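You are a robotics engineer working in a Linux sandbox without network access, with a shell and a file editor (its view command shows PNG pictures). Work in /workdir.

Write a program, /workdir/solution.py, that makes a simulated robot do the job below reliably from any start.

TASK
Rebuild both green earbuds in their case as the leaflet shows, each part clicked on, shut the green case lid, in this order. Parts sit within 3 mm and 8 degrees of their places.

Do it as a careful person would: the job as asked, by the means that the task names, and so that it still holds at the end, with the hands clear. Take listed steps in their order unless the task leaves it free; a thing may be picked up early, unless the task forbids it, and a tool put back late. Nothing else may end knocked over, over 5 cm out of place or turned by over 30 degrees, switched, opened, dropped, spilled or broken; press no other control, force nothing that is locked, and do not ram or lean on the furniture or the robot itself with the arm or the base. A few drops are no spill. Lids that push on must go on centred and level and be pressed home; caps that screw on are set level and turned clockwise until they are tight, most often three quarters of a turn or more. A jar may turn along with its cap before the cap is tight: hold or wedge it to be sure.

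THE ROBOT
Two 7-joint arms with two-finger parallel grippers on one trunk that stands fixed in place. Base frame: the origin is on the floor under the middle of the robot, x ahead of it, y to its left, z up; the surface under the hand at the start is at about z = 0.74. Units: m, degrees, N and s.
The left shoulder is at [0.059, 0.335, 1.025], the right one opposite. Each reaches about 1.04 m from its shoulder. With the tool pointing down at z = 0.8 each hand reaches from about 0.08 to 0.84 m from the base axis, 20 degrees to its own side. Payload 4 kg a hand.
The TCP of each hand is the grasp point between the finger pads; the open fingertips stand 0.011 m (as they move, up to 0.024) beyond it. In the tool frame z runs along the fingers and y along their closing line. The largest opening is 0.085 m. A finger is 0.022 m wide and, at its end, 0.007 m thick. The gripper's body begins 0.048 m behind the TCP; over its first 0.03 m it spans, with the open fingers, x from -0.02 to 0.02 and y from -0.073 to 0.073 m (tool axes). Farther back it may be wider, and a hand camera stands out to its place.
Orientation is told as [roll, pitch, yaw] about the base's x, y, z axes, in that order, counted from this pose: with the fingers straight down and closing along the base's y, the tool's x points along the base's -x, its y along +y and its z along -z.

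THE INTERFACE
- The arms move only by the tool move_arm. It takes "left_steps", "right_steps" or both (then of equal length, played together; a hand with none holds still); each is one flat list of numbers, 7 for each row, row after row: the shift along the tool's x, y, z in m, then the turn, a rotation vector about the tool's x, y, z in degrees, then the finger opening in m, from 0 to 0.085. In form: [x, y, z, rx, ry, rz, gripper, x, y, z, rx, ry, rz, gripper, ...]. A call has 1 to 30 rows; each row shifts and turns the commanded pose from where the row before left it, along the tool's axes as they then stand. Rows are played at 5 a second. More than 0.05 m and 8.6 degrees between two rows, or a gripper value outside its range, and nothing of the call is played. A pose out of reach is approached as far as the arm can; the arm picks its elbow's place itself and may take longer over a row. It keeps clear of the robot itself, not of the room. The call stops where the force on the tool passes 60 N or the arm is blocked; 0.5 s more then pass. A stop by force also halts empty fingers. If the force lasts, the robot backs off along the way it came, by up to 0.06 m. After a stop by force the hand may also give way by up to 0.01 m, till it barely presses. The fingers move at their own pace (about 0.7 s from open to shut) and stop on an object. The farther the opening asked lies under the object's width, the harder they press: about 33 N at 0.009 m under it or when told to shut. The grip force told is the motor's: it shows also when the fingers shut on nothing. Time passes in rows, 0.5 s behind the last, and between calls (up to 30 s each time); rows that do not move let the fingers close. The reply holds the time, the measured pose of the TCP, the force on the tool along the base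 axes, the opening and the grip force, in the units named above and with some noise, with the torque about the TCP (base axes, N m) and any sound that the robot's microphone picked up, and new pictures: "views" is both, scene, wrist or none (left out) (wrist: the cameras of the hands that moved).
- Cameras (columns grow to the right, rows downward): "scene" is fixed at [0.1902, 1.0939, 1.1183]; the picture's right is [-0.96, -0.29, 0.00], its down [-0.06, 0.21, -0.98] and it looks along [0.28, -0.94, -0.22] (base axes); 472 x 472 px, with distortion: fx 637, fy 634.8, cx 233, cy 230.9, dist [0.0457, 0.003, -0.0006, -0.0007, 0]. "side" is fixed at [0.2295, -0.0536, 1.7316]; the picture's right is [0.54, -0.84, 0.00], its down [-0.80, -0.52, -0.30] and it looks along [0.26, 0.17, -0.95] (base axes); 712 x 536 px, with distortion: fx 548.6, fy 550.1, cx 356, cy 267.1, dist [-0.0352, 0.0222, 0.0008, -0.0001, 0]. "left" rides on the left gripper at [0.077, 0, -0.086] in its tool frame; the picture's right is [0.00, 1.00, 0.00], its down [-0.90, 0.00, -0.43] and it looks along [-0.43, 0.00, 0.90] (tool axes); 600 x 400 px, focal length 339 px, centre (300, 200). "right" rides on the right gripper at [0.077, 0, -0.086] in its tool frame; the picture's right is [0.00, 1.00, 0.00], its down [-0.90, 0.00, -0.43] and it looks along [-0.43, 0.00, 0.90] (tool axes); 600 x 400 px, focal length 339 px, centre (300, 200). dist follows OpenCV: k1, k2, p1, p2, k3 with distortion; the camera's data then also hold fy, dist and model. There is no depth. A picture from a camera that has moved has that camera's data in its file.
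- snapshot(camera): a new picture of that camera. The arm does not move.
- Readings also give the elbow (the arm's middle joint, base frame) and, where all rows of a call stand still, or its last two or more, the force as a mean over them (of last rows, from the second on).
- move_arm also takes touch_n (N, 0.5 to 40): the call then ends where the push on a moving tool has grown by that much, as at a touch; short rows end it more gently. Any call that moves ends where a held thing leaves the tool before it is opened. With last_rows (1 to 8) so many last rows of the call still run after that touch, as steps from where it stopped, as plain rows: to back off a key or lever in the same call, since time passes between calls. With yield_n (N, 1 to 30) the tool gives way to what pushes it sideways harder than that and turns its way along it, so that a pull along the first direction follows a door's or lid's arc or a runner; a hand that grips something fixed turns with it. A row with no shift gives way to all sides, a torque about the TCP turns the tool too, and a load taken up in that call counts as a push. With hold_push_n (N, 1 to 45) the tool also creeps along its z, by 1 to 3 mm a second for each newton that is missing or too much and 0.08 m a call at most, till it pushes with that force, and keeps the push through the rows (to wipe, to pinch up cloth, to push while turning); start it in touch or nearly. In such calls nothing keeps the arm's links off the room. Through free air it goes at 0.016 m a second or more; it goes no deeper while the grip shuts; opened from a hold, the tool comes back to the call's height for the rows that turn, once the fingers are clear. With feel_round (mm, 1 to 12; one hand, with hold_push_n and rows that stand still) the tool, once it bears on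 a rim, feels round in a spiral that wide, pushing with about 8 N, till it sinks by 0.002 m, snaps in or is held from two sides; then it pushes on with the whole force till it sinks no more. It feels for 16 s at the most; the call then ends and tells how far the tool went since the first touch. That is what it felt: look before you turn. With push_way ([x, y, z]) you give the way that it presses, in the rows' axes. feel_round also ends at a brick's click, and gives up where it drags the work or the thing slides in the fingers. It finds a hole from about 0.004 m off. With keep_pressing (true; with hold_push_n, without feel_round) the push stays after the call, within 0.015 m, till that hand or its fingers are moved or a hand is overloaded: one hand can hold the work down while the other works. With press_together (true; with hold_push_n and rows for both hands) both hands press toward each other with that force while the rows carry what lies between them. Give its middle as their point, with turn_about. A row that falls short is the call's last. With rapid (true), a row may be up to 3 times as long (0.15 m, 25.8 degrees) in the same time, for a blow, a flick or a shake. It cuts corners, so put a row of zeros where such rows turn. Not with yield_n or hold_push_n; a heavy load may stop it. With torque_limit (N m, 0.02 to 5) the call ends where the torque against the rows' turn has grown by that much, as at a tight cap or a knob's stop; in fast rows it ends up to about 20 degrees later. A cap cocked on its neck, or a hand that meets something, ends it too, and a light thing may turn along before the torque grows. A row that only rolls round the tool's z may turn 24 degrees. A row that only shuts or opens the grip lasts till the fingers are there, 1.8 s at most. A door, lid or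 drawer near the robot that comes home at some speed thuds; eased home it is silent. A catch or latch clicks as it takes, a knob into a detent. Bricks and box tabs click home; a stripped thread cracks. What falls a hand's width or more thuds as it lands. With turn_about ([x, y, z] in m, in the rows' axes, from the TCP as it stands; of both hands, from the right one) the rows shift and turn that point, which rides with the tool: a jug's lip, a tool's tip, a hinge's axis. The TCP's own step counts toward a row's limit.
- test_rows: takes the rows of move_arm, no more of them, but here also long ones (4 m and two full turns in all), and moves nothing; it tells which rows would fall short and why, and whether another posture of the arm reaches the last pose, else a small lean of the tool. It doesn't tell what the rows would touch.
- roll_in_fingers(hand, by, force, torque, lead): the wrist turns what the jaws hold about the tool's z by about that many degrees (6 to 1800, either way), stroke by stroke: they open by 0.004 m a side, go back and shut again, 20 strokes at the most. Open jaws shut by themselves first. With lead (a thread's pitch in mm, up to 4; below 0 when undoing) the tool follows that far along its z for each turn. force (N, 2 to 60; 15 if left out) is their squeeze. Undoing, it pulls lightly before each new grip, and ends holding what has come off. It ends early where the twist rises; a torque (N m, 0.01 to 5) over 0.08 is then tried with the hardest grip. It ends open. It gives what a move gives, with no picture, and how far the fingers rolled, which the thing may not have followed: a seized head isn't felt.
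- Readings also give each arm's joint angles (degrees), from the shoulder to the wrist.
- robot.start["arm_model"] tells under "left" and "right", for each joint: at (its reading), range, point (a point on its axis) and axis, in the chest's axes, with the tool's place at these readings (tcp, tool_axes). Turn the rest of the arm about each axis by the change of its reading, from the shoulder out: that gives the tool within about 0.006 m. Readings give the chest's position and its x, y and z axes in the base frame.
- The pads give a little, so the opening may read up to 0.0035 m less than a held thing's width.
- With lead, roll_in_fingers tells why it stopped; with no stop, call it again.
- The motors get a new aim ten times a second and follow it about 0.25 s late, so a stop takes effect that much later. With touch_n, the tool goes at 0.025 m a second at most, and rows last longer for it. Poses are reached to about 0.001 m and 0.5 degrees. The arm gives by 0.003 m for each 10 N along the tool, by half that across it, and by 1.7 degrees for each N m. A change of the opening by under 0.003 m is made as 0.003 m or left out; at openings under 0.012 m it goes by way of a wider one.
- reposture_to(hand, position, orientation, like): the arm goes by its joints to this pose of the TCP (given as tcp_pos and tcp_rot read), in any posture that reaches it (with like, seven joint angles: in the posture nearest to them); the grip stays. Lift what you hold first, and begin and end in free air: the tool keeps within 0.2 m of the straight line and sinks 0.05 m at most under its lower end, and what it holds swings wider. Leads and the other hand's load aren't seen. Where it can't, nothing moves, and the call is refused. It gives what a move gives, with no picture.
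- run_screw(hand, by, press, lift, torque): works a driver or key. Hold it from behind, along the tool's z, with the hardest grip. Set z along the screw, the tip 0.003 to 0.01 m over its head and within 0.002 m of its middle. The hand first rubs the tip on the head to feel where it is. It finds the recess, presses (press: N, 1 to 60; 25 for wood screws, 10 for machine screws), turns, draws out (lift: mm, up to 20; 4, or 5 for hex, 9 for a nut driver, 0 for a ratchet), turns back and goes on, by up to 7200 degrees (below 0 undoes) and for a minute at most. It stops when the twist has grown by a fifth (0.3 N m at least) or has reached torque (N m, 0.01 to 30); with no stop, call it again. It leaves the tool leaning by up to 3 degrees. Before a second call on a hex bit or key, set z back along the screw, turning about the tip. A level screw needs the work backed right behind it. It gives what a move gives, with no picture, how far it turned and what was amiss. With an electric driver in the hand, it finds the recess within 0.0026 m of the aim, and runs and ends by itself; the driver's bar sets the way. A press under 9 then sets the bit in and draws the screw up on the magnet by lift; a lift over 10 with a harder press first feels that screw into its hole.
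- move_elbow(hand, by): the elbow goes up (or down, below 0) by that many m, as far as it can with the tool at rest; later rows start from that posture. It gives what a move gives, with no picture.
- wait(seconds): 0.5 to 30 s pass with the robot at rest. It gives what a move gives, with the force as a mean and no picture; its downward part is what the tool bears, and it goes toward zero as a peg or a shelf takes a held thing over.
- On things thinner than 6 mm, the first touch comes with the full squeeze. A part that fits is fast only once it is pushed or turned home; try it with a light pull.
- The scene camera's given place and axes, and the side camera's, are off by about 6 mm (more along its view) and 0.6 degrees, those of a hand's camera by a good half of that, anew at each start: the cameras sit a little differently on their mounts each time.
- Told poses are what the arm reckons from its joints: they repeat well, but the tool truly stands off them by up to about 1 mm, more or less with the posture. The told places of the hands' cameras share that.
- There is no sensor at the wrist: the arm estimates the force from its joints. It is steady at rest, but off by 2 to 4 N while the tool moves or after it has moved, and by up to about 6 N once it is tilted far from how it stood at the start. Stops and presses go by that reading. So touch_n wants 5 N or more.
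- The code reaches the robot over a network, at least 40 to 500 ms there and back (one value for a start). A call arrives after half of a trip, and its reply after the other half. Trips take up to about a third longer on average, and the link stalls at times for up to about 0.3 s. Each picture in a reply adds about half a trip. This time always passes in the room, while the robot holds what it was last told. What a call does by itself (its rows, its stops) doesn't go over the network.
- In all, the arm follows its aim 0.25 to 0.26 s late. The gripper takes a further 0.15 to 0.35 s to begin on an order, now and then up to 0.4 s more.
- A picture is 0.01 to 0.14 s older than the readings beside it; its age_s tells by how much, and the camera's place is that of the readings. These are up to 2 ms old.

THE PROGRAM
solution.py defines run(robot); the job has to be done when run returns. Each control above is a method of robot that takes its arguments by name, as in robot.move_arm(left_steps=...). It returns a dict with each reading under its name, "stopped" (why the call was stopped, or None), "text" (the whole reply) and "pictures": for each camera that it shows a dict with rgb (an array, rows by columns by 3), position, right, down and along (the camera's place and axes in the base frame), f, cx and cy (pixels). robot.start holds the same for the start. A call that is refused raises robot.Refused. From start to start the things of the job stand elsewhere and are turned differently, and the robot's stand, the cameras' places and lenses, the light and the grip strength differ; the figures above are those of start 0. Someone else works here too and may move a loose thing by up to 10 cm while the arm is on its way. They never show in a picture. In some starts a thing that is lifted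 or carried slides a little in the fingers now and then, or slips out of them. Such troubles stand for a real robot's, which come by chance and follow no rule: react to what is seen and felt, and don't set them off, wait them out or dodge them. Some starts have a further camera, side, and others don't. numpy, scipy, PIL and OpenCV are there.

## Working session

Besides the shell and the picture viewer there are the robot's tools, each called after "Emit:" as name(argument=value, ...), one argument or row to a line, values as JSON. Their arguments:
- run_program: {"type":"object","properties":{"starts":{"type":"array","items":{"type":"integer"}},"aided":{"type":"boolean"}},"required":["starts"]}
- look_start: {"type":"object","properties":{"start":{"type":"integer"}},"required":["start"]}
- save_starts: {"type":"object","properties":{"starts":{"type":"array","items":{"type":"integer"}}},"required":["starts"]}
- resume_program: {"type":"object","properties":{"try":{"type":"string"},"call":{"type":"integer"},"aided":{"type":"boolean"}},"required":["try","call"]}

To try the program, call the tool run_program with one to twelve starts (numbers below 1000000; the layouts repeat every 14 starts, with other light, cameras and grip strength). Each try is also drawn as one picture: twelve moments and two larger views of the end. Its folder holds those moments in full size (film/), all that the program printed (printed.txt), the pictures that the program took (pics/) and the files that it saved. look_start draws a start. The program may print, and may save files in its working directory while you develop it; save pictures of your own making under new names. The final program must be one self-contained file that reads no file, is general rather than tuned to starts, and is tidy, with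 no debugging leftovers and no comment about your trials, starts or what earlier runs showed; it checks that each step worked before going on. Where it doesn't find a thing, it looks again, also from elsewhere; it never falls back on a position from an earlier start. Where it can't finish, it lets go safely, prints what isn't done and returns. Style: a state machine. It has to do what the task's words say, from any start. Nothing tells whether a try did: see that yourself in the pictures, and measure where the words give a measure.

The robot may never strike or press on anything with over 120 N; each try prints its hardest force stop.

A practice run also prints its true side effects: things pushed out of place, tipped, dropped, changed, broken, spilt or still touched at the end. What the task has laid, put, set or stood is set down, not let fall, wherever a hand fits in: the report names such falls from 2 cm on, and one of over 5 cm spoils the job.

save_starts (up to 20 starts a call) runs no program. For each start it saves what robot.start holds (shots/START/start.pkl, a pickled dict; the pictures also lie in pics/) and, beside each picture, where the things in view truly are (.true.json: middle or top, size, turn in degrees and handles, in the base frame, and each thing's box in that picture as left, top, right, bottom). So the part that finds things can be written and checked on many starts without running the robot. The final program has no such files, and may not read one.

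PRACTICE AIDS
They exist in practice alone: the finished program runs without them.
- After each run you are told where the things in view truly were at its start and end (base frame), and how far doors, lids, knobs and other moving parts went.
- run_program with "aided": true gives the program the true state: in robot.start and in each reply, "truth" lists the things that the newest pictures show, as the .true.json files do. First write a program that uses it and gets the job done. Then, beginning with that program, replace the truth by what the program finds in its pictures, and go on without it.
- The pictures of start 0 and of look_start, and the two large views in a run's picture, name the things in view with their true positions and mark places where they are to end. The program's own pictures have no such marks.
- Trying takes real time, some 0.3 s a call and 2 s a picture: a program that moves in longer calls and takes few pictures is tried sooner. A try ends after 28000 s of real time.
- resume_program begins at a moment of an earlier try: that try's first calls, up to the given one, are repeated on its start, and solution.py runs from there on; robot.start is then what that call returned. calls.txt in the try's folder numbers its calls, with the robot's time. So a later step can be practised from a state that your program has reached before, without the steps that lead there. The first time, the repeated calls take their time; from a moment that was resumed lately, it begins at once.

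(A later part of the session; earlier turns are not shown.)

```bash
cd /workdir && cat src/d_plan.py dev/trace.py; cat dev/st.sh dev/sum.sh
```

```text
# -------------------------------------------------------------------------------------- planning

CARRY = 38.0                # height of the fingertips over the bench on the way
GATE = np.array([-75.0, 0.0, CARRY])    # in front of the case, in its frame
WIDE_BERTH, CLOSE_BERTH = 7, 4
PITCHES = (-44, -35, -22, -12, 0, 12, 22, 35, 48, 58, 66)

Grip = namedtuple('Grip', 'hand pose opening squeeze floor lift held')


@lru_cache(64)
def hand_points(opening, fingers=True):
    """The hand as a stack of level slices, in the tool's frame."""
    half = opening / 2
    slices = [(0, -11, 11, half + 7), (16, -11, 11, half + 7)] * fingers
    slices += [(33, -11, 11, half + 7), (40, -15, 15, half + 19), (47, -15, 15, half + 31), (68, -20, 20, max(half + 31, 55)),
               (88, -20, 20, 71), (98, 30, 95, 48), (102, -46, 46, 66), (150, -48, 95, 55), (220, -50, 50, 50)]
    return np.array([(x, y, -height) for height, low, high, side in slices
                     for x in np.linspace(low, high, int((high - low) / 9) + 2)
                     for y in np.linspace(-side, side, int(side / 4.5) + 2)])


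@lru_cache(64)
def pad_points(width, opening):
    """The ends and edges of both pads, all the way from open to shut on a part, in the tool's frame."""
    profile = [(x, 0.0) for x in np.linspace(-PAD_HALF, PAD_HALF, 16)]
    profile += [(side * PAD_HALF, -height) for side in (-1, 1) for height in np.arange(1.5, 34, 2)]
    return np.array([(x, side * y, z) for x, z in profile for side in (-1, 1)
                     for y in np.arange(opening / 2 + PAD_THICK, width / 2, -1.6)])


def keeps_off(relief, points, margin):
    return np.all(points[..., 2] > relief.under(points, margin) + margin, axis=-1)


def is_clear(relief, cloud, pose, margin=WIDE_BERTH):
    return keeps_off(relief, tool_at(pose).out(cloud), margin)


def find_route(hand, start, goal, cloud, relief, case):
    """Poses that lead up from start, clear of everything and as low as may be, to a pose over the goal."""
    corners = case.out([(-80, 0, 0), (-80, 95, 0), (-80, -95, 0), (15, 105, 0), (15, -105, 0), (100, 105, 0), (100, -105, 0)])
    legs = {}

    def passable(a, b, margin):
        key = (*a, *b, margin)
        if key not in legs:
            legs[key] = all(hand.reaches(pose) and is_clear(relief, cloud, pose, margin) for pose in [a, b] + between(a, b, 8.0))
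        return legs[key]

    for rise, margin in [*product((CARRY, 48), (WIDE_BERTH, CLOSE_BERTH)), *product((65, 90, 130, 185), (WIDE_BERTH,))]:
        height = BENCH + rise
        first, last = at_least(start, height), at_least(goal, height)
        early, late = ([pose_at([*corner[:2], height], *end[3:]) for corner in corners] for end in (start, goal))
        detours = [[early[a], late[a], late[b]] for a, b in product(range(len(corners)), repeat=2)]
        detours += [[early[a], early[b], late[b]] for a, b in product(range(len(corners)), repeat=2) if a != b]
        routes = [np.array([first, *detour, last]) for detour in [[]] + detours]
        for route in sorted(routes, key=lambda route: np.linalg.norm(np.diff(route[:, :3], axis=0), axis=1).sum()):
            if all(passable(a, b, margin) for a, b in zip(route, route[1:])):
                return [route[0]] + [b for a, b in zip(route, route[1:]) if np.abs(a - b).max() > 0.1]
    return None


def lens_over(hand, place, relief=None):
    """A pose that brings the camera to this place, leaning no more than the arm's reach asks."""
    for pitch in (0, -10, -20, -30):
        pose = pose_at(place - attitude(0, pitch) @ hand.lens_place, 0, pitch)
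        if hand.reaches(pose) and (relief is None or is_clear(relief, hand_points(WIDE_OPEN), pose)):
            return pose
    return None


def look_poses(hand, part, relief):
    """Poses from which the camera sees a part, the best first, each with its line of sight."""
    point, cloud, options = middle_of(part), hand_points(WIDE_OPEN), []
    spots = part.frame.out(part.kind.middle + np.outer([-0.45, 0, 0.45], [part.kind.size[0], 0, 0]))
    for yaw, pitch, distance, pixel in product(hand.sign * np.array([0, 45, 90, 135, 180, 270]), (0, -12, -25),
                                               (158, 205, 265), ((155, 85), (445, 85), (300, 240))):
        axes = attitude(yaw, pitch)
        sight = axes @ hand.lens_axes @ unit(np.append(pixel - CENTRE, FOCUS))
        pose = pose_at(point - distance * sight - axes @ hand.lens_place, yaw, pitch)
        if hand.reaches(pose) and is_clear(relief, cloud, pose):
            rays = spots[:, None] - np.arange(1.0, 110)[:, None] * sight
            blocked = (relief.under(rays, 0) > rays[..., 2] + 1).any(1).mean()
            slant = np.degrees(np.arccos(-sight[2]))
            if blocked < 0.7:
                options.append((distance / 50 + abs(yaw) / 50 - pitch / 12 + max(0, slant - 35) / 6 + 5 * blocked, pose, sight))
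    return [option[1:] for option in sorted(options, key=lambda option: option[0])]


def can_see(hand, part, relief):
    """Whether this hand's camera can look at the part from two sides."""
    sights = [sight for _, sight in look_poses(hand, part, relief)]
    return any(sights[0] @ sight < 0.9 for sight in sights)


def grip_point(kind):
    """Where in the tool's frame a part's origin is when it is held by its recipe."""
    return np.array([PAD_HALF if kind.recipe.pitch else 0.0, 0.0, kind.recipe.lift])


def seat_of(kind, well, case):
    return Frame(case.out([kind.seat[0], well, kind.seat[1]]), case.axes)


def lies_at(part, seat, reach, turn):
    """Whether a part lies about level, within this reach and turn of the seat."""
    kind, offset = part.kind, seat.seeing(part.frame)
    return (np.all(np.abs(offset.place) < reach) and offset.tilt < turn + 4
            and (kind.round or abs(wrap(offset.yaw, kind.symmetry)) < turn))


def seating_pose(kind, well, case, held=None):
    """The pose at which the hand holds a part in its seat."""
    offset = attitude(case.yaw, kind.recipe.pitch) @ (grip_point(kind) if held is None else held)
    return pose_at(seat_of(kind, well, case).place - offset, case.yaw, kind.recipe.pitch)


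def serves_case(hand, kind, case):
    return all(hand.reaches(shifted(seating_pose(kind, well, case), [4, 0, 30])) for well in WELLS)


def recipe_grips(hand, part, relief):
    """The grips with which an upright part can go straight into its seat, the best first."""
    kind, recipe, floor = part.kind, part.kind.recipe, part.frame.place[2]
    yaws = np.arange(0, 360, 15.0) if kind.round else part.frame.yaw + np.arange(0, 360, kind.symmetry)
    options = []
    for yaw, narrowing in product(hand.own_yaw(yaws), (0, 2.5)):
        opening = max(recipe.opening - narrowing, 12)
        pose = pose_at(part.frame.place - attitude(yaw, recipe.pitch) @ grip_point(kind), yaw, recipe.pitch)
        pads = tool_at(shifted(pose, -recipe.lift * UP)).out(pad_points(recipe.squeeze + 2, opening))
        room = [margin for margin in (1, 2, 4) if np.all(relief.under(pads, margin) < np.maximum(pads[:, 2] - 0.7, floor + 0.1))]
        if room and hand.reaches(pose) and is_clear(relief, hand_points(opening, False), pose, CLOSE_BERTH):
            level = Frame(part.frame.place, spin('z', yaw))
            grip = Grip(hand, pose, opening, recipe.squeeze, floor, recipe.lift, tool_at(pose).seeing(level))
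            options.append((abs(yaw) / 90 + narrowing / 2 - len(room), grip))
    return [grip for _, grip in sorted(options, key=lambda option: option[0])]


def holds_on(part):
    """Ways to close the fingers on a part: their heading, the points between them, and how far they will turn it."""
    kind, lean, all_round = part.kind, part.frame.axes[:, 2], np.arange(0, 360, 30.0)
    if kind.round:
        yaws = np.degrees(np.arctan2(lean[1], lean[0])) + np.array([0, 180]) if 12 < part.frame.tilt < 168 else all_round
        return [(yaw, kind.handle, 0) for yaw in yaws]
    holds = [(part.frame.yaw + turn + twist, kind.handle, twist) for turn in (0, 180) for twist in (0, -15, 15, -30, 30)]
    if kind is BODY:
        return holds + [(yaw, ~kind.handle, 0) for yaw in all_round]
    return holds + [(part.frame.yaw + turn, kind.handle, 0) for turn in (90, 270)]


def flanks_of(points, yaw):
    """Where the two pads meet these points; a short flank counts only with its middle."""
    across, ahead = attitude(yaw)[:, 1], attitude(yaw)[:, 0]
    flanks = [points[side * points @ across > (side * points @ across).max() - 0.5] for side in (-1, 1)]
    return [flank - (np.ptp(flank @ ahead) < 10) * np.outer((flank - flank.mean(0)) @ ahead, ahead) for flank in flanks]


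def best_release(part, pose):
    """The lean at which to set a part down that was taken at this pose, and how far it is from ideal."""
    kind, held, options = part.kind, tool_at(pose).seeing(part.frame), []
    for pitch in PITCHES:
        frame = Frame(np.zeros(3), attitude(0, pitch)).carrying(held)
        drop = frame.out(kind.hull)[:, 2].min() + PAD_HALF * abs(np.sin(np.radians(pitch)))
        footing = np.ptp(kind.hull[:, :2] @ unit(frame.axes[2, :2] + 1e-6))
        toppling = np.degrees(np.arctan2(footing, kind.size[2]))
        flaw = np.interp(frame.tilt, (0, toppling - 25, toppling - 5, toppling + 5, 180), (0, 0.3, 1.2, 6, 8))
        if toppling < 70:
            flaw = min(flaw, 3 + 0.1 * abs(frame.tilt - kind.rolls[1]))
        options.append((flaw + np.interp(drop, (1, 9, 18, 21), (0, 1.8, 2.8, 9)) + 0.006 * abs(pitch), pitch))
    return min(options)


def moving_grips(hand, part, relief):
    """Grips for taking a part, however it lies, to an open spot: (worth, grip, lean for setting it down)."""
    return [option for yaw, handle, twist in holds_on(part) for option in grips_along(hand, part, relief, hand.own_yaw(yaw), handle, twist)]


def grips_along(hand, part, relief, yaw, handle, twist):
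    """Slides the pads along one heading at every lean, each time as low as they can go, and rates their hold."""
    kind, across = part.kind, attitude(yaw)[:, 1]
    floor = relief.under(part.frame.out(kind.hull), 0).min()
    relief = relief.plus(part.frame.out(kind.points[~handle])) if kind is BODY else relief
    span = np.ptp(part.frame.out(kind.points[handle]) @ across)
    axes = spin('z', twist) @ part.frame.axes
    part = part._replace(frame=Frame(part.frame.place, axes))
    flanks = flanks_of(part.frame.out(kind.points[handle]), yaw)
    near, far = (flank.mean(0) for flank in flanks)
    width = np.ptp(kind.points[handle], axis=0)[np.argmax(np.abs(across @ axes))]
    squeeze = width - (4.5 if kind is EAR_TIP else 3.2 if width > 8 else 1.3)
    handicap = 0.03 * abs(twist) + 3 * max(0, abs(far - near)[2] / width - 0.3)
    places = (near + far) / 2 * [1, 1, 0] + np.outer(np.arange(-21, 21.1, 1.5), attitude(yaw)[:, 0])
    for pitch, (slack, margin, price) in product(PITCHES, ((8, 2, 0.0), (7, 1, 0.5), (4.5, 1, 1.1))):
        if kind is BOARD and pitch == 0 or twist and abs(pitch) > 25:
            continue
        axes, opening = attitude(yaw, pitch), span + slack
        pads = places[:, None] + pad_points(width, opening) @ axes.T
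        under, lift = relief.under(pads, margin), min(kind.recipe.lift, 1.3 if pitch else np.inf)
        least = floor + lift - pads[0, :, 2].min()
        heights = np.maximum((under + 0.7 * (under > floor + 0.1) - pads[..., 2]).max(1), least)
        tips = places + heights[:, None] * UP
        inside = [np.minimum(-seen[..., 2], PAD_HALF - np.abs(seen[..., 0])) for seen in ((flank - tips[:, None]) @ axes for flank in flanks)]
        depth, cover = np.minimum(*[side.max(1) for side in inside]), np.minimum(*[(side > 0).mean(1) for side in inside])
        worths = np.minimum(depth, 3) + cover - price - handicap - 0.006 * abs(pitch)
        fitting = np.flatnonzero(depth > 0.8)
        fitting = fitting[keeps_off(relief, tips[fitting, None] + hand_points(opening, False) @ axes.T, CLOSE_BERTH)]
        for i in fitting[np.argsort(-worths[fitting])][:12:2]:
            pose = pose_at(tips[i], yaw, pitch)
            if hand.reaches(pose):
                flaw, release = best_release(part, pose)
                touches = floor if heights[i] < least + 0.05 else None
                yield worths[i] - flaw, Grip(hand, pose, opening, squeeze, touches, lift, tool_at(pose).seeing(part.frame)), release


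def sweeps(hand, part, relief, case):
    """Strokes in which the shut fingers bear on the part alone and draw it away from the case's middle, the best first."""
    hull = part.frame.out(part.kind.hull)
    top = hull[hull[:, 2] > hull[:, 2].max() - 0.7].mean(0)
    x, y, _ = case.into(middle_of(part))
    way = case.axes @ ([0, 13 * np.sign(y), 0] if abs(y) > 18 else [15 * np.sign(x - HINGE[0]), 0, 0])
    options = []
    for yaw, along, across in product(hand.own_yaw(case.yaw + np.arange(0, 360, 90)), (-8, -4, 0, 4, 8), (-4.5, -2, 0, 2, 4.5)):
        start = pose_at(top + attitude(yaw) @ [along, across, 0], yaw)
        pads = tool_at(start).out(pad_points(0, 0))
        crowding = (relief.under(pads, 1) - pads[:, 2]).max()
        if crowding < 0.5 and hand.reaches(start) and is_clear(relief, hand_points(0, False), start, CLOSE_BERTH):
            options.append((max(crowding, -2) + 0.05 * np.hypot(along, 2 * across) + abs(yaw) / 200, start))
    return [(start, shifted(start, way)) for _, start in sorted(options, key=lambda option: option[0])]


def open_spots(bench, relief, room):
    """Places with an even floor all round them, the handiest first."""
    heights = relief.plus(bench.mat.out(PRINTS[0] + UP)).widened[0]
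    spots = []
    for floor in (MAT_TOP, BENCH):
        clearing = cv2.distanceTransform((np.abs(heights - floor) < 0.1).astype(np.uint8), cv2.DIST_L2, 5)
        for x, y in product(range(-180, 1, 10), range(-160, 161, 10)):
            spot = bench.case.out([x, y, floor - BENCH])
            if clearing[relief.cells(spot)] > room:
                cost = np.hypot(x - GATE[0], y) / 100 + 1.2 * (floor == BENCH) - min(clearing[relief.cells(spot)], 36) / 25
                spots.append((cost, spot))
    return [spot for _, spot in sorted(spots, key=lambda spot: spot[0])]


def showing_pose(hand, kind, held, bench, relief):
    """A pose near the case in which both ends of the held part show against the bare mat, if there is one."""
    marked = relief.plus(bench.mat.out(PRINTS[0] + UP))
    for x, y in sorted(product(range(-110, -39, 5), range(-150, 151, 10)), key=lambda spot: np.hypot(spot[0] - GATE[0], spot[1])):
        pose = pose_at(bench.case.out([x, y, CARRY]), bench.case.yaw, kind.recipe.pitch)
        lens = tool_at(pose).carrying(Frame(hand.lens_place, hand.lens_axes))
        rays = end_lines(kind, tool_at(pose).carrying(held), lens)[:, len(END_REACH) // 4::5] - lens.place
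        behind = lens.place + rays * (MAT_TOP - lens.place[2]) / rays[..., 2:]
        bare = np.all(marked.under(behind, 4) == MAT_TOP) and np.all(marked.under(behind, 0) == MAT_TOP)
        if bare and hand.reaches(pose) and is_clear(relief, hand_points(20), pose):
            return pose
    return None


def release_poses(hand, kind, held, pitch, bench, relief):
    """Poses that set a held part down on an open spot, handy for taking it again, the best first."""
    cloud, options, spots = hand_points(34, False), [], []
    for spot in open_spots(bench, relief, max(23.5, kind.size[0] / 2 + 6)):
        if len(spots) < 8 and all(np.linalg.norm(spot - other) > 25 for other in spots):
            spots.append(spot)
    for (rank, spot), yaw in product(enumerate(spots), hand.own_yaw(np.arange(0, 360, 30.0))):
        frame = Frame(np.zeros(3), attitude(yaw, pitch)).carrying(held)
        lowest_point = min(frame.out(kind.hull)[:, 2].min(), -PAD_HALF * abs(np.sin(np.radians(pitch))))
        pose = pose_at(spot - [*frame.out(kind.middle)[:2], lowest_point], yaw, pitch)
        heading = 0 if kind.round else wrap(frame.yaw, kind.symmetry)
        if hand.reaches(pose) and is_clear(relief, cloud, pose, CLOSE_BERTH):
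            options.append((rank / 3 + abs(heading) / 60 + abs(yaw) / 400, pose))
    return [pose for _, pose in sorted(options, key=lambda option: option[0])]


def lid_pushing_pose(case, angle, gap=0.0):
    """Where the edge of the shut fingertips lies on the back of the lid at this angle."""
    return pose_at(case.out(spin('y', angle) @ [-48, 0, LID_DEPTH + 1 + gap] + HINGE + [PAD_HALF, 0, 0]), case.yaw)


# ---- development tracing (not part of the final program)
import functools, pickle, time, traceback, builtins
SHORT={'earbud body':BODY,'stick battery':BATTERY,'stem board':BOARD,'stem lid':STEM_LID,'earbud speaker':SPEAKER,'earbud dome':DOME,'soft ear tip':EAR_TIP}
class T: limit=3000; log=None; job=None; pics=0; calls=0; keep=[]
def P(*a): builtins.print(*a,file=T.log,flush=True)
def print(*a):
    if not(RESUME and str(a[0]).startswith('Not done')): P('!!',*a); builtins.print(*a)
def rel(p): return np.round(np.asarray(p)[:3]-T.job.bench.mat.out(CASE_ON_MAT),1) if T.job.bench else np.round(p,1)
def ps(p): return f'{rel(p)} y{p[3]:.0f} p{p[4]:.0f}'
def truth_near(point,kind=None):
    c=[t for t in T.job.hand.reply.get('truth',[]) if t['name'] in SHORT and (kind is None or SHORT[t['name']] is kind)]
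    if not c: return ''
    t=min(c,key=lambda t:np.linalg.norm(1000*np.array(t['centre'])-point)); return f"| true {t['name'][-7:]} {rel(1000*np.array(t['centre']))} y{t['yaw']} T{t['tilt']}"
def pt(p): return f'{p.kind.name} {rel(middle_of(p))} y{p.frame.yaw:.0f} t{p.frame.tilt:.0f} s{p.score:.0f} m{p.match:.2f}'
def after(owner,name,show):
    f=getattr(owner,name) if owner else globals()[name]
    @functools.wraps(f)
    def g(*a,**k):
        r=f(*a,**k); show(r,*a,**k); return r
    setattr(owner,name,g) if owner else globals().__setitem__(name,g)
def hs(h): return f"{ps(h.pose)} f{h.push:.1f} o{h.opening:.1f} g{h.squeeze:.0f} {h.reply.get('heard') or ''}"
after(Hand,'read',lambda r,h,reply:reply.get('heard') and T.job and P('      heard',reply['heard'],'call',T.calls,ps(h.pose),f'f{h.push:.1f}'))
after(Hand,'take_usual_posture',lambda r,h,p:P('    posture',h.reply[h.side+'_joint angles'],h.pose.round()))
def _pic(r,h): T.pics+=1
after(Hand,'picture',_pic)
after(Hand,'touch',lambda r,h,d:(setattr(T,'mark',T.calls),P('    touch',hs(h))))
after(Hand,'drag',lambda r,h,d:P('    drag',hs(h)))
after(Hand,'press',lambda r,h,d:P('    press',hs(h),'<snap>'*max(h.clicks,0)+'<POP>'*(h.clicks<0)))
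after(Hand,'dab',lambda r,h,d:T.calls>T.mark and P('    dab',r,T.calls-T.mark,hs(h)))
after(Hand,'jaws',lambda r,h,o:o<60 and h.pose[2]<775 and P(f'    jaws {o:.1f}',hs(h)))
after(None,'examine',lambda r,*a:P('    seen',pt(r[0]),r[1],len(a[1]),f'pic{T.pics}',truth_near(middle_of(r[0]))))
after(None,'find_fallen',lambda r,*a:(P('    fallen',pt(r),f'pic{T.pics}',truth_near(middle_of(r),r.kind)),T.fits.append(('drop',plain((a[0],[s for _,s in T.job.records],a[1],T.job.bench)),T.job.hand.reply.get('truth')))))
after(None,'fit_shifted',lambda r,*a:P('    shifted',f'm{r.match:.2f} s{r.score:.0f}',(r.frame.place-a[0].frame.place)[:2].round(2),f'pic{T.pics}'))
after(None,'slide_in_fingers',lambda r,*a:P('    inhand',np.round(r,2),f'pic{T.pics}',truth_near(a[0].tool.place,a[1]),rel(a[0].tool.carrying(a[2]).out(a[1].middle))))
after(None,'find_parts',lambda r,*a:P('    found','; '.join(f"{p.kind.name[-5:]}{rel(middle_of(p))[:2].round().astype(int)}{p.match:.1f}" for p in r)))
after(None,'fit_outline',lambda r,*a:P('    outline',rel(r[0].place)[:2],f'{r[0].yaw:.1f} {r[1]:.2f} pic{T.pics}'))
after(Job,'begin',lambda r,j,g,rl:P('    grip',g.hand.side,ps(g.pose),f'o{g.opening:.1f} sq{g.squeeze:.1f} floor {g.floor} held',g.held.place.round(1),'->',rl is not None and ps(rl)))
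def _state(name):
    f=getattr(Job,name)
    @functools.wraps(f)
    def g(j):
        if name not in('choose','plan','confirm','let_go','record_case'): P(f"{name} {j.hand.side[0]} {j.steps[0][0].name if j.steps else ''} call {T.calls} t{j.hand.reply['time']:.0f} cpu{time.process_time():.0f}")
        if name=='confirm' and 'truth' in j.robot.start: j.hand.picture(); k,w=j.steps[0]; P('    done',f'pic{T.pics}',truth_near(j.bench.case.out([k.seat[0],w,k.seat[1]]),k))
        T.keep.append((T.calls,name,snapshot(j)))
        return f(j)
    setattr(Job,name,g)
for _n in [n for n in 'wake find_mat calibrate survey choose study plan grasp set_down bring insert press_home confirm shut_lid recover finish take_out reseat put_aside let_go record_case inspect slide_in sweep'.split() if hasattr(Job,n)]: _state(_n)
def plain(o):
    if isinstance(o,Kind): return ('@Kind',o.name)
    if isinstance(o,Hand): return ('@Hand',o.side)
    if isinstance(o,Relief): return ('@Relief',o.corner,T.reliefs.setdefault(id(o),(o,cv2.imencode('.png',np.round(o.widened[0]-BENCH).astype(np.uint8))[1].tobytes()))[1])
    if isinstance(o,Bench): return ('@Bench',{k:plain(getattr(o,k)) for k in('mat','case','clutter','loose','built')})
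    if isinstance(o,Shot): return ('@Shot',o.n,plain(o.tool),plain(o.lens),o.opening)
    if hasattr(o,'_fields'): return ('@'+type(o).__name__,*map(plain,o))
    if isinstance(o,(list,tuple)): return type(o)(map(plain,o))
    if isinstance(o,dict): return {plain(k):plain(v) for k,v in o.items()}
    return o
T.reliefs={}; T.fits=[]
def snapshot(j): return plain(({k:v for k,v in j.__dict__.items() if k not in('robot','hands','chance','wake','records')},[{k:getattr(h,k) for k in('asked','sunk','clicks','lens_place','lens_axes','told_lens_axes')} for h in j.hands]))
def _shot(r,s,*a): s.n=T.pics; T.shot=s
after(Shot,'__init__',_shot)
after(None,'examine',lambda r,*a:T.fits.append(('examine',plain((a,r)),T.job.hand.reply.get('truth'))))
after(None,'find_parts',lambda r,*a:T.fits.append(('find',plain((a,r)),None)))
after(None,'fit_shifted',lambda r,*a:T.fits.append(('shifted',plain(((a[0],T.shot,T.job.bench),r)),T.job.hand.reply.get('truth'))))
after(None,'slide_in_fingers',lambda r,*a:T.fits.append(('inhand',plain(((*a,T.job.bench),r)),T.job.hand.reply.get('truth'))))
def unplain(o,H,shot=None):
    u=lambda x:unplain(x,H,shot)
    if isinstance(o,tuple) and o and isinstance(o[0],str) and o[0][:1]=='@':
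        t=o[0][1:]
        if t=='Kind': return {k.name:k for k in LEAFLET_ORDER}[o[1]]
        if t=='Hand': return H[o[1]=='right']
        if t=='Relief': return Relief(o[1],BENCH+cv2.imdecode(np.frombuffer(o[2],np.uint8),0))
        if t=='Bench': d=u(o[1]); b=Bench(d['mat']); b.__dict__.update(d); return b
        if t=='Shot': return shot(*map(u,o[1:]))
        return globals()[t](*map(u,o[1:]))
    if isinstance(o,(list,tuple)): return type(o)(map(u,o))
    if isinstance(o,dict): return {u(k):u(v) for k,v in o.items()}
    return o
RESUME=None
def resumed(robot):
    import base64; name,(attrs,hands)=pickle.loads(base64.b64decode(RESUME)); j=Job.__new__(Job); j.robot=robot; j.chance=np.random.default_rng(1); j.pressed=j.doubtful=False; j.states=0; j.records=[]; j.recorder=None; j.hands=[]
    for side,d in zip(('left','right'),hands):
        h=Hand.__new__(Hand); h.robot,h.side,h.sign=robot,side,1 if side=='left' else -1; h.shoulder=SHOULDER*[1,h.sign,1]; h.clicks=0; h.__dict__.update(d); h.read(LAST); j.hands.append(h)
    j.__dict__.update(unplain(attrs,j.hands)); j.part=next((p for p in (j.bench.loose if j.bench and j.part else []) if np.allclose(p.frame.place,j.part.frame.place)),j.part); first=getattr(j,name); j.wake=lambda:first; return j
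class Counted:
    def __init__(s,r): s.r=r
    def __getattr__(s,n):
        f=getattr(s.r,n)
        if n in('start','Refused'): return f
        def g(*a,**k):
            T.calls+=1
            if T.calls>T.limit or T.pics>T.limit/7: raise RuntimeError('harness limit')
            return f(*a,**k)
        return g
def run(robot):
    np.set_printoptions(suppress=True,linewidth=200); T.log=open('log.txt','w'); global LAST
    if RESUME: LAST=robot.start if 'left_tcp_pos' in robot.start else robot.wait(seconds=0.5)
    T.job=resumed(Counted(robot)) if RESUME else Job(Counted(robot))
    try: T.job.run()
    except Exception: print(traceback.format_exc()[-1500:])
    pickle.dump((T.keep,T.fits),open('states.pkl','wb'))
    P('end call',T.calls,'cpu',round(time.process_time()),'pics',T.pics)
d=$(ls -d /workdir/runs/$1* | tail -1); echo $d; grep "^!!\|fallen\|^slide_in\|^sweep\|^take_out\|^press_home\|grip .*-> \[\|done\|Error\|^end\|pop\|^reseat\|  seen .*False" $d/log.txt | grep -v "Not done" | sed -e 's/  */ /g; s/ cpu[0-9]*//; s/\[ /[/g; s/ *\]/]/g; s/| true [a-z ]*/|/; s/stick //; s/earbud //; s/stem //; s/ call / c/; s/ pic[0-9]*//; s/ m1.00//; s/ held.*->.* y/ > y/; s/ sq[0-9.]*//; s/ t[0-9]*$//; s/\.[0-9]\?//g' | cut -c1-110 | sed -n "${2:-1},${3:-200}p"
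# sum.sh RUNPREFIX [context]: setbacks with context
for d in /workdir/runs/$1*; do echo "== $(basename $d) $(tail -1 $d/log.txt)"; grep -v "^    found\|Not done\|Both earbuds" $d/log.txt | grep -B${2:-3} '^!!\|POP\|heard pop\|dab False' | grep -v '^--' | sed -e 's/  */ /g; s/ cpu[0-9]*//; s/\[ /[/g; s/ *\]/]/g; s/| true [a-z ]*/|/; s/stick //; s/earbud //; s/ call / c/' | cut -c1-150 | head -${3:-20}; done
```

Emit:
run_program(
  starts=[108,109,110,111],
)

```text
start 108: the program ran to its end; ended at 2078 s after 1440 calls; force stops 1, the hardest at 60 N; side effects: none; picture: runs/059_start108/film.png
truly, at the start (base frame, m): earbud body middle [0.525, 0.133, 0.745], turned 107.0 degrees; earbud body middle [0.458, -0.024, 0.742], turned 177.0 degrees; stick battery middle [0.54, -0.014, 0.746], turned -94.0 degrees; stem board middle [0.549, 0.06, 0.745], turned -101.0 degrees; stem lid middle [0.603, 0.036, 0.747], turned -73.0 degrees; earbud speaker middle [0.475, -0.132, 0.743], turned -125.0 degrees; earbud dome middle [0.587, 0.086, 0.751], turned -66.0 degrees; soft ear tip middle [0.62, 0.151, 0.744], turned 133.0 degrees; stick battery middle [0.641, -0.177, 0.746], turned -95.0 degrees; stem board middle [0.586, -0.151, 0.747], turned -107.0 degrees; stem lid middle [0.606, -0.219, 0.747], turned -85.0 degrees; earbud speaker middle [0.562, -0.277, 0.743], turned 132.0 degrees; earbud dome middle [0.538, -0.165, 0.751], turned -137.0 degrees; soft ear tip middle [0.413, -0.159, 0.744], turned -97.0 degrees; green case lid middle [0.661, -0.07, 0.777], turned to 106.0 degrees (shut 0.0, open 106.0); purple wide plug middle [0.58, -0.418, 0.744], turned -90.0 degrees
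truly, at the end (base frame, m): earbud body middle [0.61, -0.057, 0.751], turned -180.0 degrees; earbud body middle [0.61, -0.084, 0.751], turned -179.0 degrees; stick battery middle [0.619, -0.057, 0.753], turned -180.0 degrees; stem board middle [0.619, -0.057, 0.756], turned 179.0 degrees; stem lid middle [0.619, -0.057, 0.756], turned -180.0 degrees; earbud speaker middle [0.597, -0.057, 0.754], turned -125.0 degrees; earbud dome middle [0.597, -0.057, 0.761], turned -68.0 degrees; soft ear tip middle [0.597, -0.057, 0.767], turned 138.0 degrees; stick battery middle [0.619, -0.084, 0.753], turned 0.0 degrees; stem board middle [0.619, -0.084, 0.756], turned 0.0 degrees; stem lid middle [0.619, -0.084, 0.756], turned 1.0 degrees; earbud speaker middle [0.597, -0.084, 0.755], turned -138.0 degrees; earbud dome middle [0.597, -0.084, 0.761], turned -45.0 degrees; soft ear tip middle [0.597, -0.084, 0.767], turned -109.0 degrees; green case lid middle [0.609, -0.07, 0.768], turned to -0.0 degrees (shut 0.0, open 106.0); purple lead middle [0.47, -0.444, 0.742]
truly, parts that move: green case lid turns from 0 (shut) to 106 (open) degrees: 106 at the start, -0 to 106 on the way, -0 at the end
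bring: the stem board has slid in the fingers
grasp: the fingers missed the ear tip
bring: the ear tip has slid in the fingers
Both earbuds are built and the lid is shut.

start 109: the program ran to its end; ended at 2209 s after 1302 calls; force stops 0; side effects: none; picture: runs/059_start109/film.png
truly, at the start (base frame, m): earbud body middle [0.445, 0.135, 0.745], turned -36.0 degrees; earbud body middle [0.666, -0.088, 0.742], turned -85.0 degrees; stick battery middle [0.597, 0.094, 0.746], turned -54.0 degrees; stem board middle [0.522, 0.059, 0.745], turned -94.0 degrees; stem lid middle [0.57, 0.044, 0.749], turned -95.0 degrees; earbud speaker middle [0.483, -0.097, 0.747], turned -98.0 degrees; earbud dome middle [0.448, -0.149, 0.749], turned 17.0 degrees; soft ear tip middle [0.463, 0.22, 0.744], turned 115.0 degrees; stick battery middle [0.521, -0.082, 0.746], turned -91.0 degrees; stem board middle [0.528, -0.148, 0.749], turned -81.0 degrees; stem lid middle [0.572, -0.124, 0.747], turned -69.0 degrees; earbud speaker middle [0.666, -0.197, 0.743], turned 35.0 degrees; earbud dome middle [0.378, -0.172, 0.747], turned -53.0 degrees; soft ear tip middle [0.485, 0.072, 0.748], turned -163.0 degrees; green case lid middle [0.611, -0.02, 0.777], turned to 106.0 degrees (shut 0.0, open 106.0); purple wide plug middle [0.531, -0.368, 0.744], turned -90.0 degrees
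truly, at the end (base frame, m): earbud body middle [0.56, -0.006, 0.751], turned 179.0 degrees; earbud body middle [0.559, -0.034, 0.751], turned -179.0 degrees; stick battery middle [0.569, -0.033, 0.753], turned 1.0 degrees; stem board middle [0.569, -0.033, 0.756], turned -179.0 degrees; stem lid middle [0.569, -0.006, 0.756], turned 0.0 degrees; earbud speaker middle [0.546, -0.006, 0.754], turned -98.0 degrees; earbud dome middle [0.547, -0.006, 0.761], turned -164.0 degrees; soft ear tip middle [0.547, -0.034, 0.767], turned 99.0 degrees; stick battery middle [0.569, -0.006, 0.753], turned -1.0 degrees; stem board middle [0.569, -0.006, 0.756], turned 180.0 degrees; stem lid middle [0.569, -0.033, 0.756], turned 1.0 degrees; earbud speaker middle [0.547, -0.034, 0.755], turned 37.0 degrees; earbud dome middle [0.547, -0.034, 0.761], turned -51.0 degrees; soft ear tip middle [0.547, -0.006, 0.767], turned -73.0 degrees; green case lid middle [0.558, -0.02, 0.768], turned to -0.0 degrees (shut 0.0, open 106.0); purple lead middle [0.42, -0.394, 0.742]
truly, parts that move: green case lid turns from 0 (shut) to 106 (open) degrees: 106 at the start, -0 to 106 on the way, -0 at the end
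Both earbuds are built and the lid is shut.

start 110: the program ran to its end; ended at 1983 s after 1589 calls; force stops 0; side effects: none; picture: runs/059_start110/film.png
truly, at the start (base frame, m): earbud body middle [0.621, -0.124, 0.746], turned -54.0 degrees; earbud body middle [0.653, 0.215, 0.742], turned -178.0 degrees; stick battery middle [0.522, 0.042, 0.746], turned -65.0 degrees; stem board middle [0.485, 0.006, 0.745], turned -115.0 degrees; stem lid middle [0.577, 0.107, 0.747], turned -65.0 degrees; earbud speaker middle [0.657, 0.083, 0.743], turned 101.0 degrees; earbud dome middle [0.504, -0.09, 0.751], turned -19.0 degrees; soft ear tip middle [0.484, -0.151, 0.748], turned 130.0 degrees; stick battery middle [0.549, -0.092, 0.748], turned -117.0 degrees; stem board middle [0.576, -0.102, 0.746], turned -89.0 degrees; stem lid middle [0.585, -0.179, 0.747], turned -90.0 degrees; earbud speaker middle [0.374, -0.024, 0.743], turned 80.0 degrees; earbud dome middle [0.622, 0.133, 0.751], turned -169.0 degrees; soft ear tip middle [0.656, -0.252, 0.744], turned -7.0 degrees; green case lid middle [0.611, -0.02, 0.777], turned to 106.0 degrees (shut 0.0, open 106.0); green earbud case middle [0.558, -0.02, 0.748], turned -90.0 degrees
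truly, at the end (base frame, m): earbud body middle [0.559, -0.033, 0.751], turned -180.0 degrees; earbud body middle [0.56, -0.006, 0.751], turned 180.0 degrees; stick battery middle [0.569, -0.033, 0.753], turned 0.0 degrees; stem board middle [0.569, -0.006, 0.756], turned -1.0 degrees; stem lid middle [0.569, -0.033, 0.756], turned -179.0 degrees; earbud speaker middle [0.547, -0.033, 0.755], turned 100.0 degrees; earbud dome middle [0.547, -0.033, 0.761], turned -17.0 degrees; soft ear tip middle [0.547, -0.006, 0.767], turned 2.0 degrees; stick battery middle [0.569, -0.006, 0.753], turned -1.0 degrees; stem board middle [0.569, -0.033, 0.756], turned 180.0 degrees; stem lid middle [0.569, -0.006, 0.756], turned -1.0 degrees; earbud speaker middle [0.547, -0.006, 0.755], turned 79.0 degrees; earbud dome middle [0.547, -0.006, 0.761], turned -174.0 degrees; soft ear tip middle [0.547, -0.033, 0.767], turned -1.0 degrees; green case lid middle [0.559, -0.02, 0.768], turned to -0.0 degrees (shut 0.0, open 106.0); purple lead middle [0.42, -0.394, 0.742]
truly, parts that move: green case lid turns from 0 (shut) to 106 (open) degrees: 106 at the start, -0 to 106.1 on the way, -0 at the end
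press_home: the stick battery did not go home
grasp: the fingers missed the stem board
bring: the ear tip has slid in the fingers
Both earbuds are built and the lid is shut.

start 111: the program ran to its end; ended at 3031 s after 1781 calls; force stops 0; side effects: none; picture: runs/059_start111/film.png
truly, at the start (base frame, m): earbud body middle [0.676, -0.035, 0.746], turned 134.0 degrees; earbud body middle [0.439, -0.122, 0.742], turned 116.0 degrees; stick battery middle [0.536, -0.033, 0.746], turned -75.0 degrees; stem board middle [0.611, -0.007, 0.748], turned -93.0 degrees; stem lid middle [0.624, 0.054, 0.747], turned -120.0 degrees; earbud speaker middle [0.567, 0.084, 0.747], turned 113.0 degrees; earbud dome middle [0.665, 0.154, 0.747], turned 172.0 degrees; soft ear tip middle [0.504, 0.151, 0.744], turned 115.0 degrees; stick battery middle [0.539, -0.233, 0.746], turned -89.0 degrees; stem board middle [0.566, -0.176, 0.749], turned -67.0 degrees; stem lid middle [0.619, -0.207, 0.747], turned -58.0 degrees; earbud speaker middle [0.746, -0.115, 0.743], turned 102.0 degrees; earbud dome middle [0.537, 0.018, 0.751], turned -5.0 degrees; soft ear tip middle [0.556, -0.115, 0.748], turned -102.0 degrees; green case lid middle [0.661, -0.07, 0.777], turned to 106.0 degrees (shut 0.0, open 106.0); green earbud case middle [0.608, -0.07, 0.748], turned -90.0 degrees
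truly, at the end (base frame, m): earbud body middle [0.61, -0.084, 0.751], turned 180.0 degrees; earbud body middle [0.61, -0.056, 0.751], turned 180.0 degrees; stick battery middle [0.62, -0.084, 0.753], turned 0.0 degrees; stem board middle [0.62, -0.084, 0.756], turned 1.0 degrees; stem lid middle [0.62, -0.084, 0.756], turned 1.0 degrees; earbud speaker middle [0.597, -0.056, 0.755], turned 112.0 degrees; earbud dome middle [0.598, -0.084, 0.761], turned 168.0 degrees; soft ear tip middle [0.597, -0.056, 0.767], turned 111.0 degrees; stick battery middle [0.619, -0.056, 0.753], turned -1.0 degrees; stem board middle [0.619, -0.056, 0.756], turned -2.0 degrees; stem lid middle [0.619, -0.056, 0.756], turned 0.0 degrees; earbud speaker middle [0.598, -0.084, 0.755], turned 13.0 degrees; earbud dome middle [0.597, -0.056, 0.761], turned -96.0 degrees; soft ear tip middle [0.598, -0.084, 0.767], turned -87.0 degrees; green case lid middle [0.608, -0.07, 0.768], turned to -0.0 degrees (shut 0.0, open 106.0); purple lead middle [0.47, -0.444, 0.742]
truly, parts that move: green case lid turns from 0 (shut) to 106 (open) degrees: 106 at the start, -0 to 106 on the way, -0 at the end
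bring: the earbud body has slid in the fingers
set_down: the part slipped from the fingers
study: the speaker is no longer where it was seen
Both earbuds are built and the lid is shut.
```

```bash
cd /workdir && sh dev/sum.sh 059 4 40; grep -n -i "stop" runs/059_start108/calls.txt | head; head -5 runs/059_start108/calls.txt
```

```text
== 059_start108 end call 1440 cpu 69 pics 215
 touch [-48.6 -0.3 7.1] y-0 p-18 f4.1 o12.7 g0 
 jaws 4.0 [-48.4 -1.6 6.7] y-0 p-18 f4.1 o6.1 g8 
bring r stem board c461 t672
 inhand [2. 2.4] pic74 [-86. -40. 36.1]
!! bring: the stem board has slid in the fingers
grasp r ear tip c1135 t1627
 shifted m0.97 s91 [0.17 0.] pic171
 touch [-195.1 -89. -0.7] y-0 p0 f5.8 o22.0 g0 
 jaws 5.5 [-193.6 -89.9 5.5] y0 p-0 f6.2 o4.4 g0 
!! grasp: the fingers missed the ear tip
 touch [-195.5 -84.8 -0.7] y0 p0 f3.3 o21.7 g0 
 jaws 5.5 [-195.4 -84.4 -0.6] y0 p0 f5.5 o7.2 g24 
bring r ear tip c1221 t1750
 inhand [2.9 3.6] pic188 [-85.6 -0.3 42.9]
!! bring: the ear tip has slid in the fingers
== 059_start109 end call 1302 cpu 52 pics 171
== 059_start110 end call 1589 cpu 75 pics 218
 jaws 14.0 [11.4 13.2 12.7] y0 p0 f0.2 o14.0 g0 
press_home r battery c349 t438
 touch [11.8 13.6 15.8] y-0 p0 f3.9 o0.0 g17 
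 press [12.1 13.9 15.4] y-0 p-0 f24.5 o0.0 g18 
!! press_home: the battery did not go home
 grip right [18.2 -87.9 6.3] y-269 p12 o13.9 sq4.6 floor 744.0 held [-6.1 0. -0.8] -> [-65.7 0.5 6.5] y0 p0
grasp r stem board c697 t866
 touch [18.7 -87.6 6.1] y-269 p12 f3.4 o13.5 g0 
 jaws 4.6 [19.1 -87.8 6.] y-269 p12 f2.7 o3.6 g0 
!! grasp: the fingers missed the stem board
 touch [98.3 -232.8 -0.2] y-15 p-0 f2.9 o22.1 g0 
 jaws 5.5 [98.4 -231.2 -0.2] y-15 p-0 f4.1 o8.1 g15 
bring r ear tip c1450 t1809
 inhand [2. 2.5] pic200 [-84.5 -0.3 42.8]
!! bring: the ear tip has slid in the fingers
== 059_start111 end call 1781 cpu 128 pics 265
 touch [-131.3 0.1 -1.] y-3 p0 f1.4 o20.4 g0 
 jaws 6.5 [-131.5 0.5 0.5] y-3 p0 f-1.2 o9.6 g18 
bring l body c156 t258
 inhand [1.3 2.4] pic36 [-86.5 40.8 39.9]
!! bring: the body has slid in the fingers
grasp r stem board c902 t1543
 jaws 4.6 [3.2 56.2 9.4] y-93 p-22 f0.2 o6.0 g4 
set_down r stem board c912 t1572
 touch [-52. -0.6 4.2] y-0 p1 f4.3 o4.4 g3 
!! set_down: the part slipped from the fingers
 press [12.5 13.6 11.8] y1 p-0 f7.5 o9.6 g16 snap <snap>
 jaws 21.0 [11.6 13.3 11.4] y1 p0 f0.0 o21.2 g0 
study r speaker c1229 t2097
 seen speaker [-269.1 -436.5 4.2] y-2 t10 s42 m0.40 False 3 pic196 
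!! study: the speaker is no longer where it was seen
 outline [1.1 0.5] 0.3 0.99 pic214
 touch [-10.4 13.1 13.1] y0 p0 f-1.4 o12.4 g18 
 heard snap c1334 [-10.2 12.9 12.9] y-0 p-0 f5.7
 press [-10.2 12.9 12.9] y-0 p-0 f5.7 o12.4 g18 snap <snap>
 heard pop c1335 [-10.9 13.8 13.1] y0 p0 f-0.8
1 1.4 s move_arm
2 2.5 s move_arm
3 5.3 s move_arm
4 8.0 s move_arm
5 9.0 s move_arm
```

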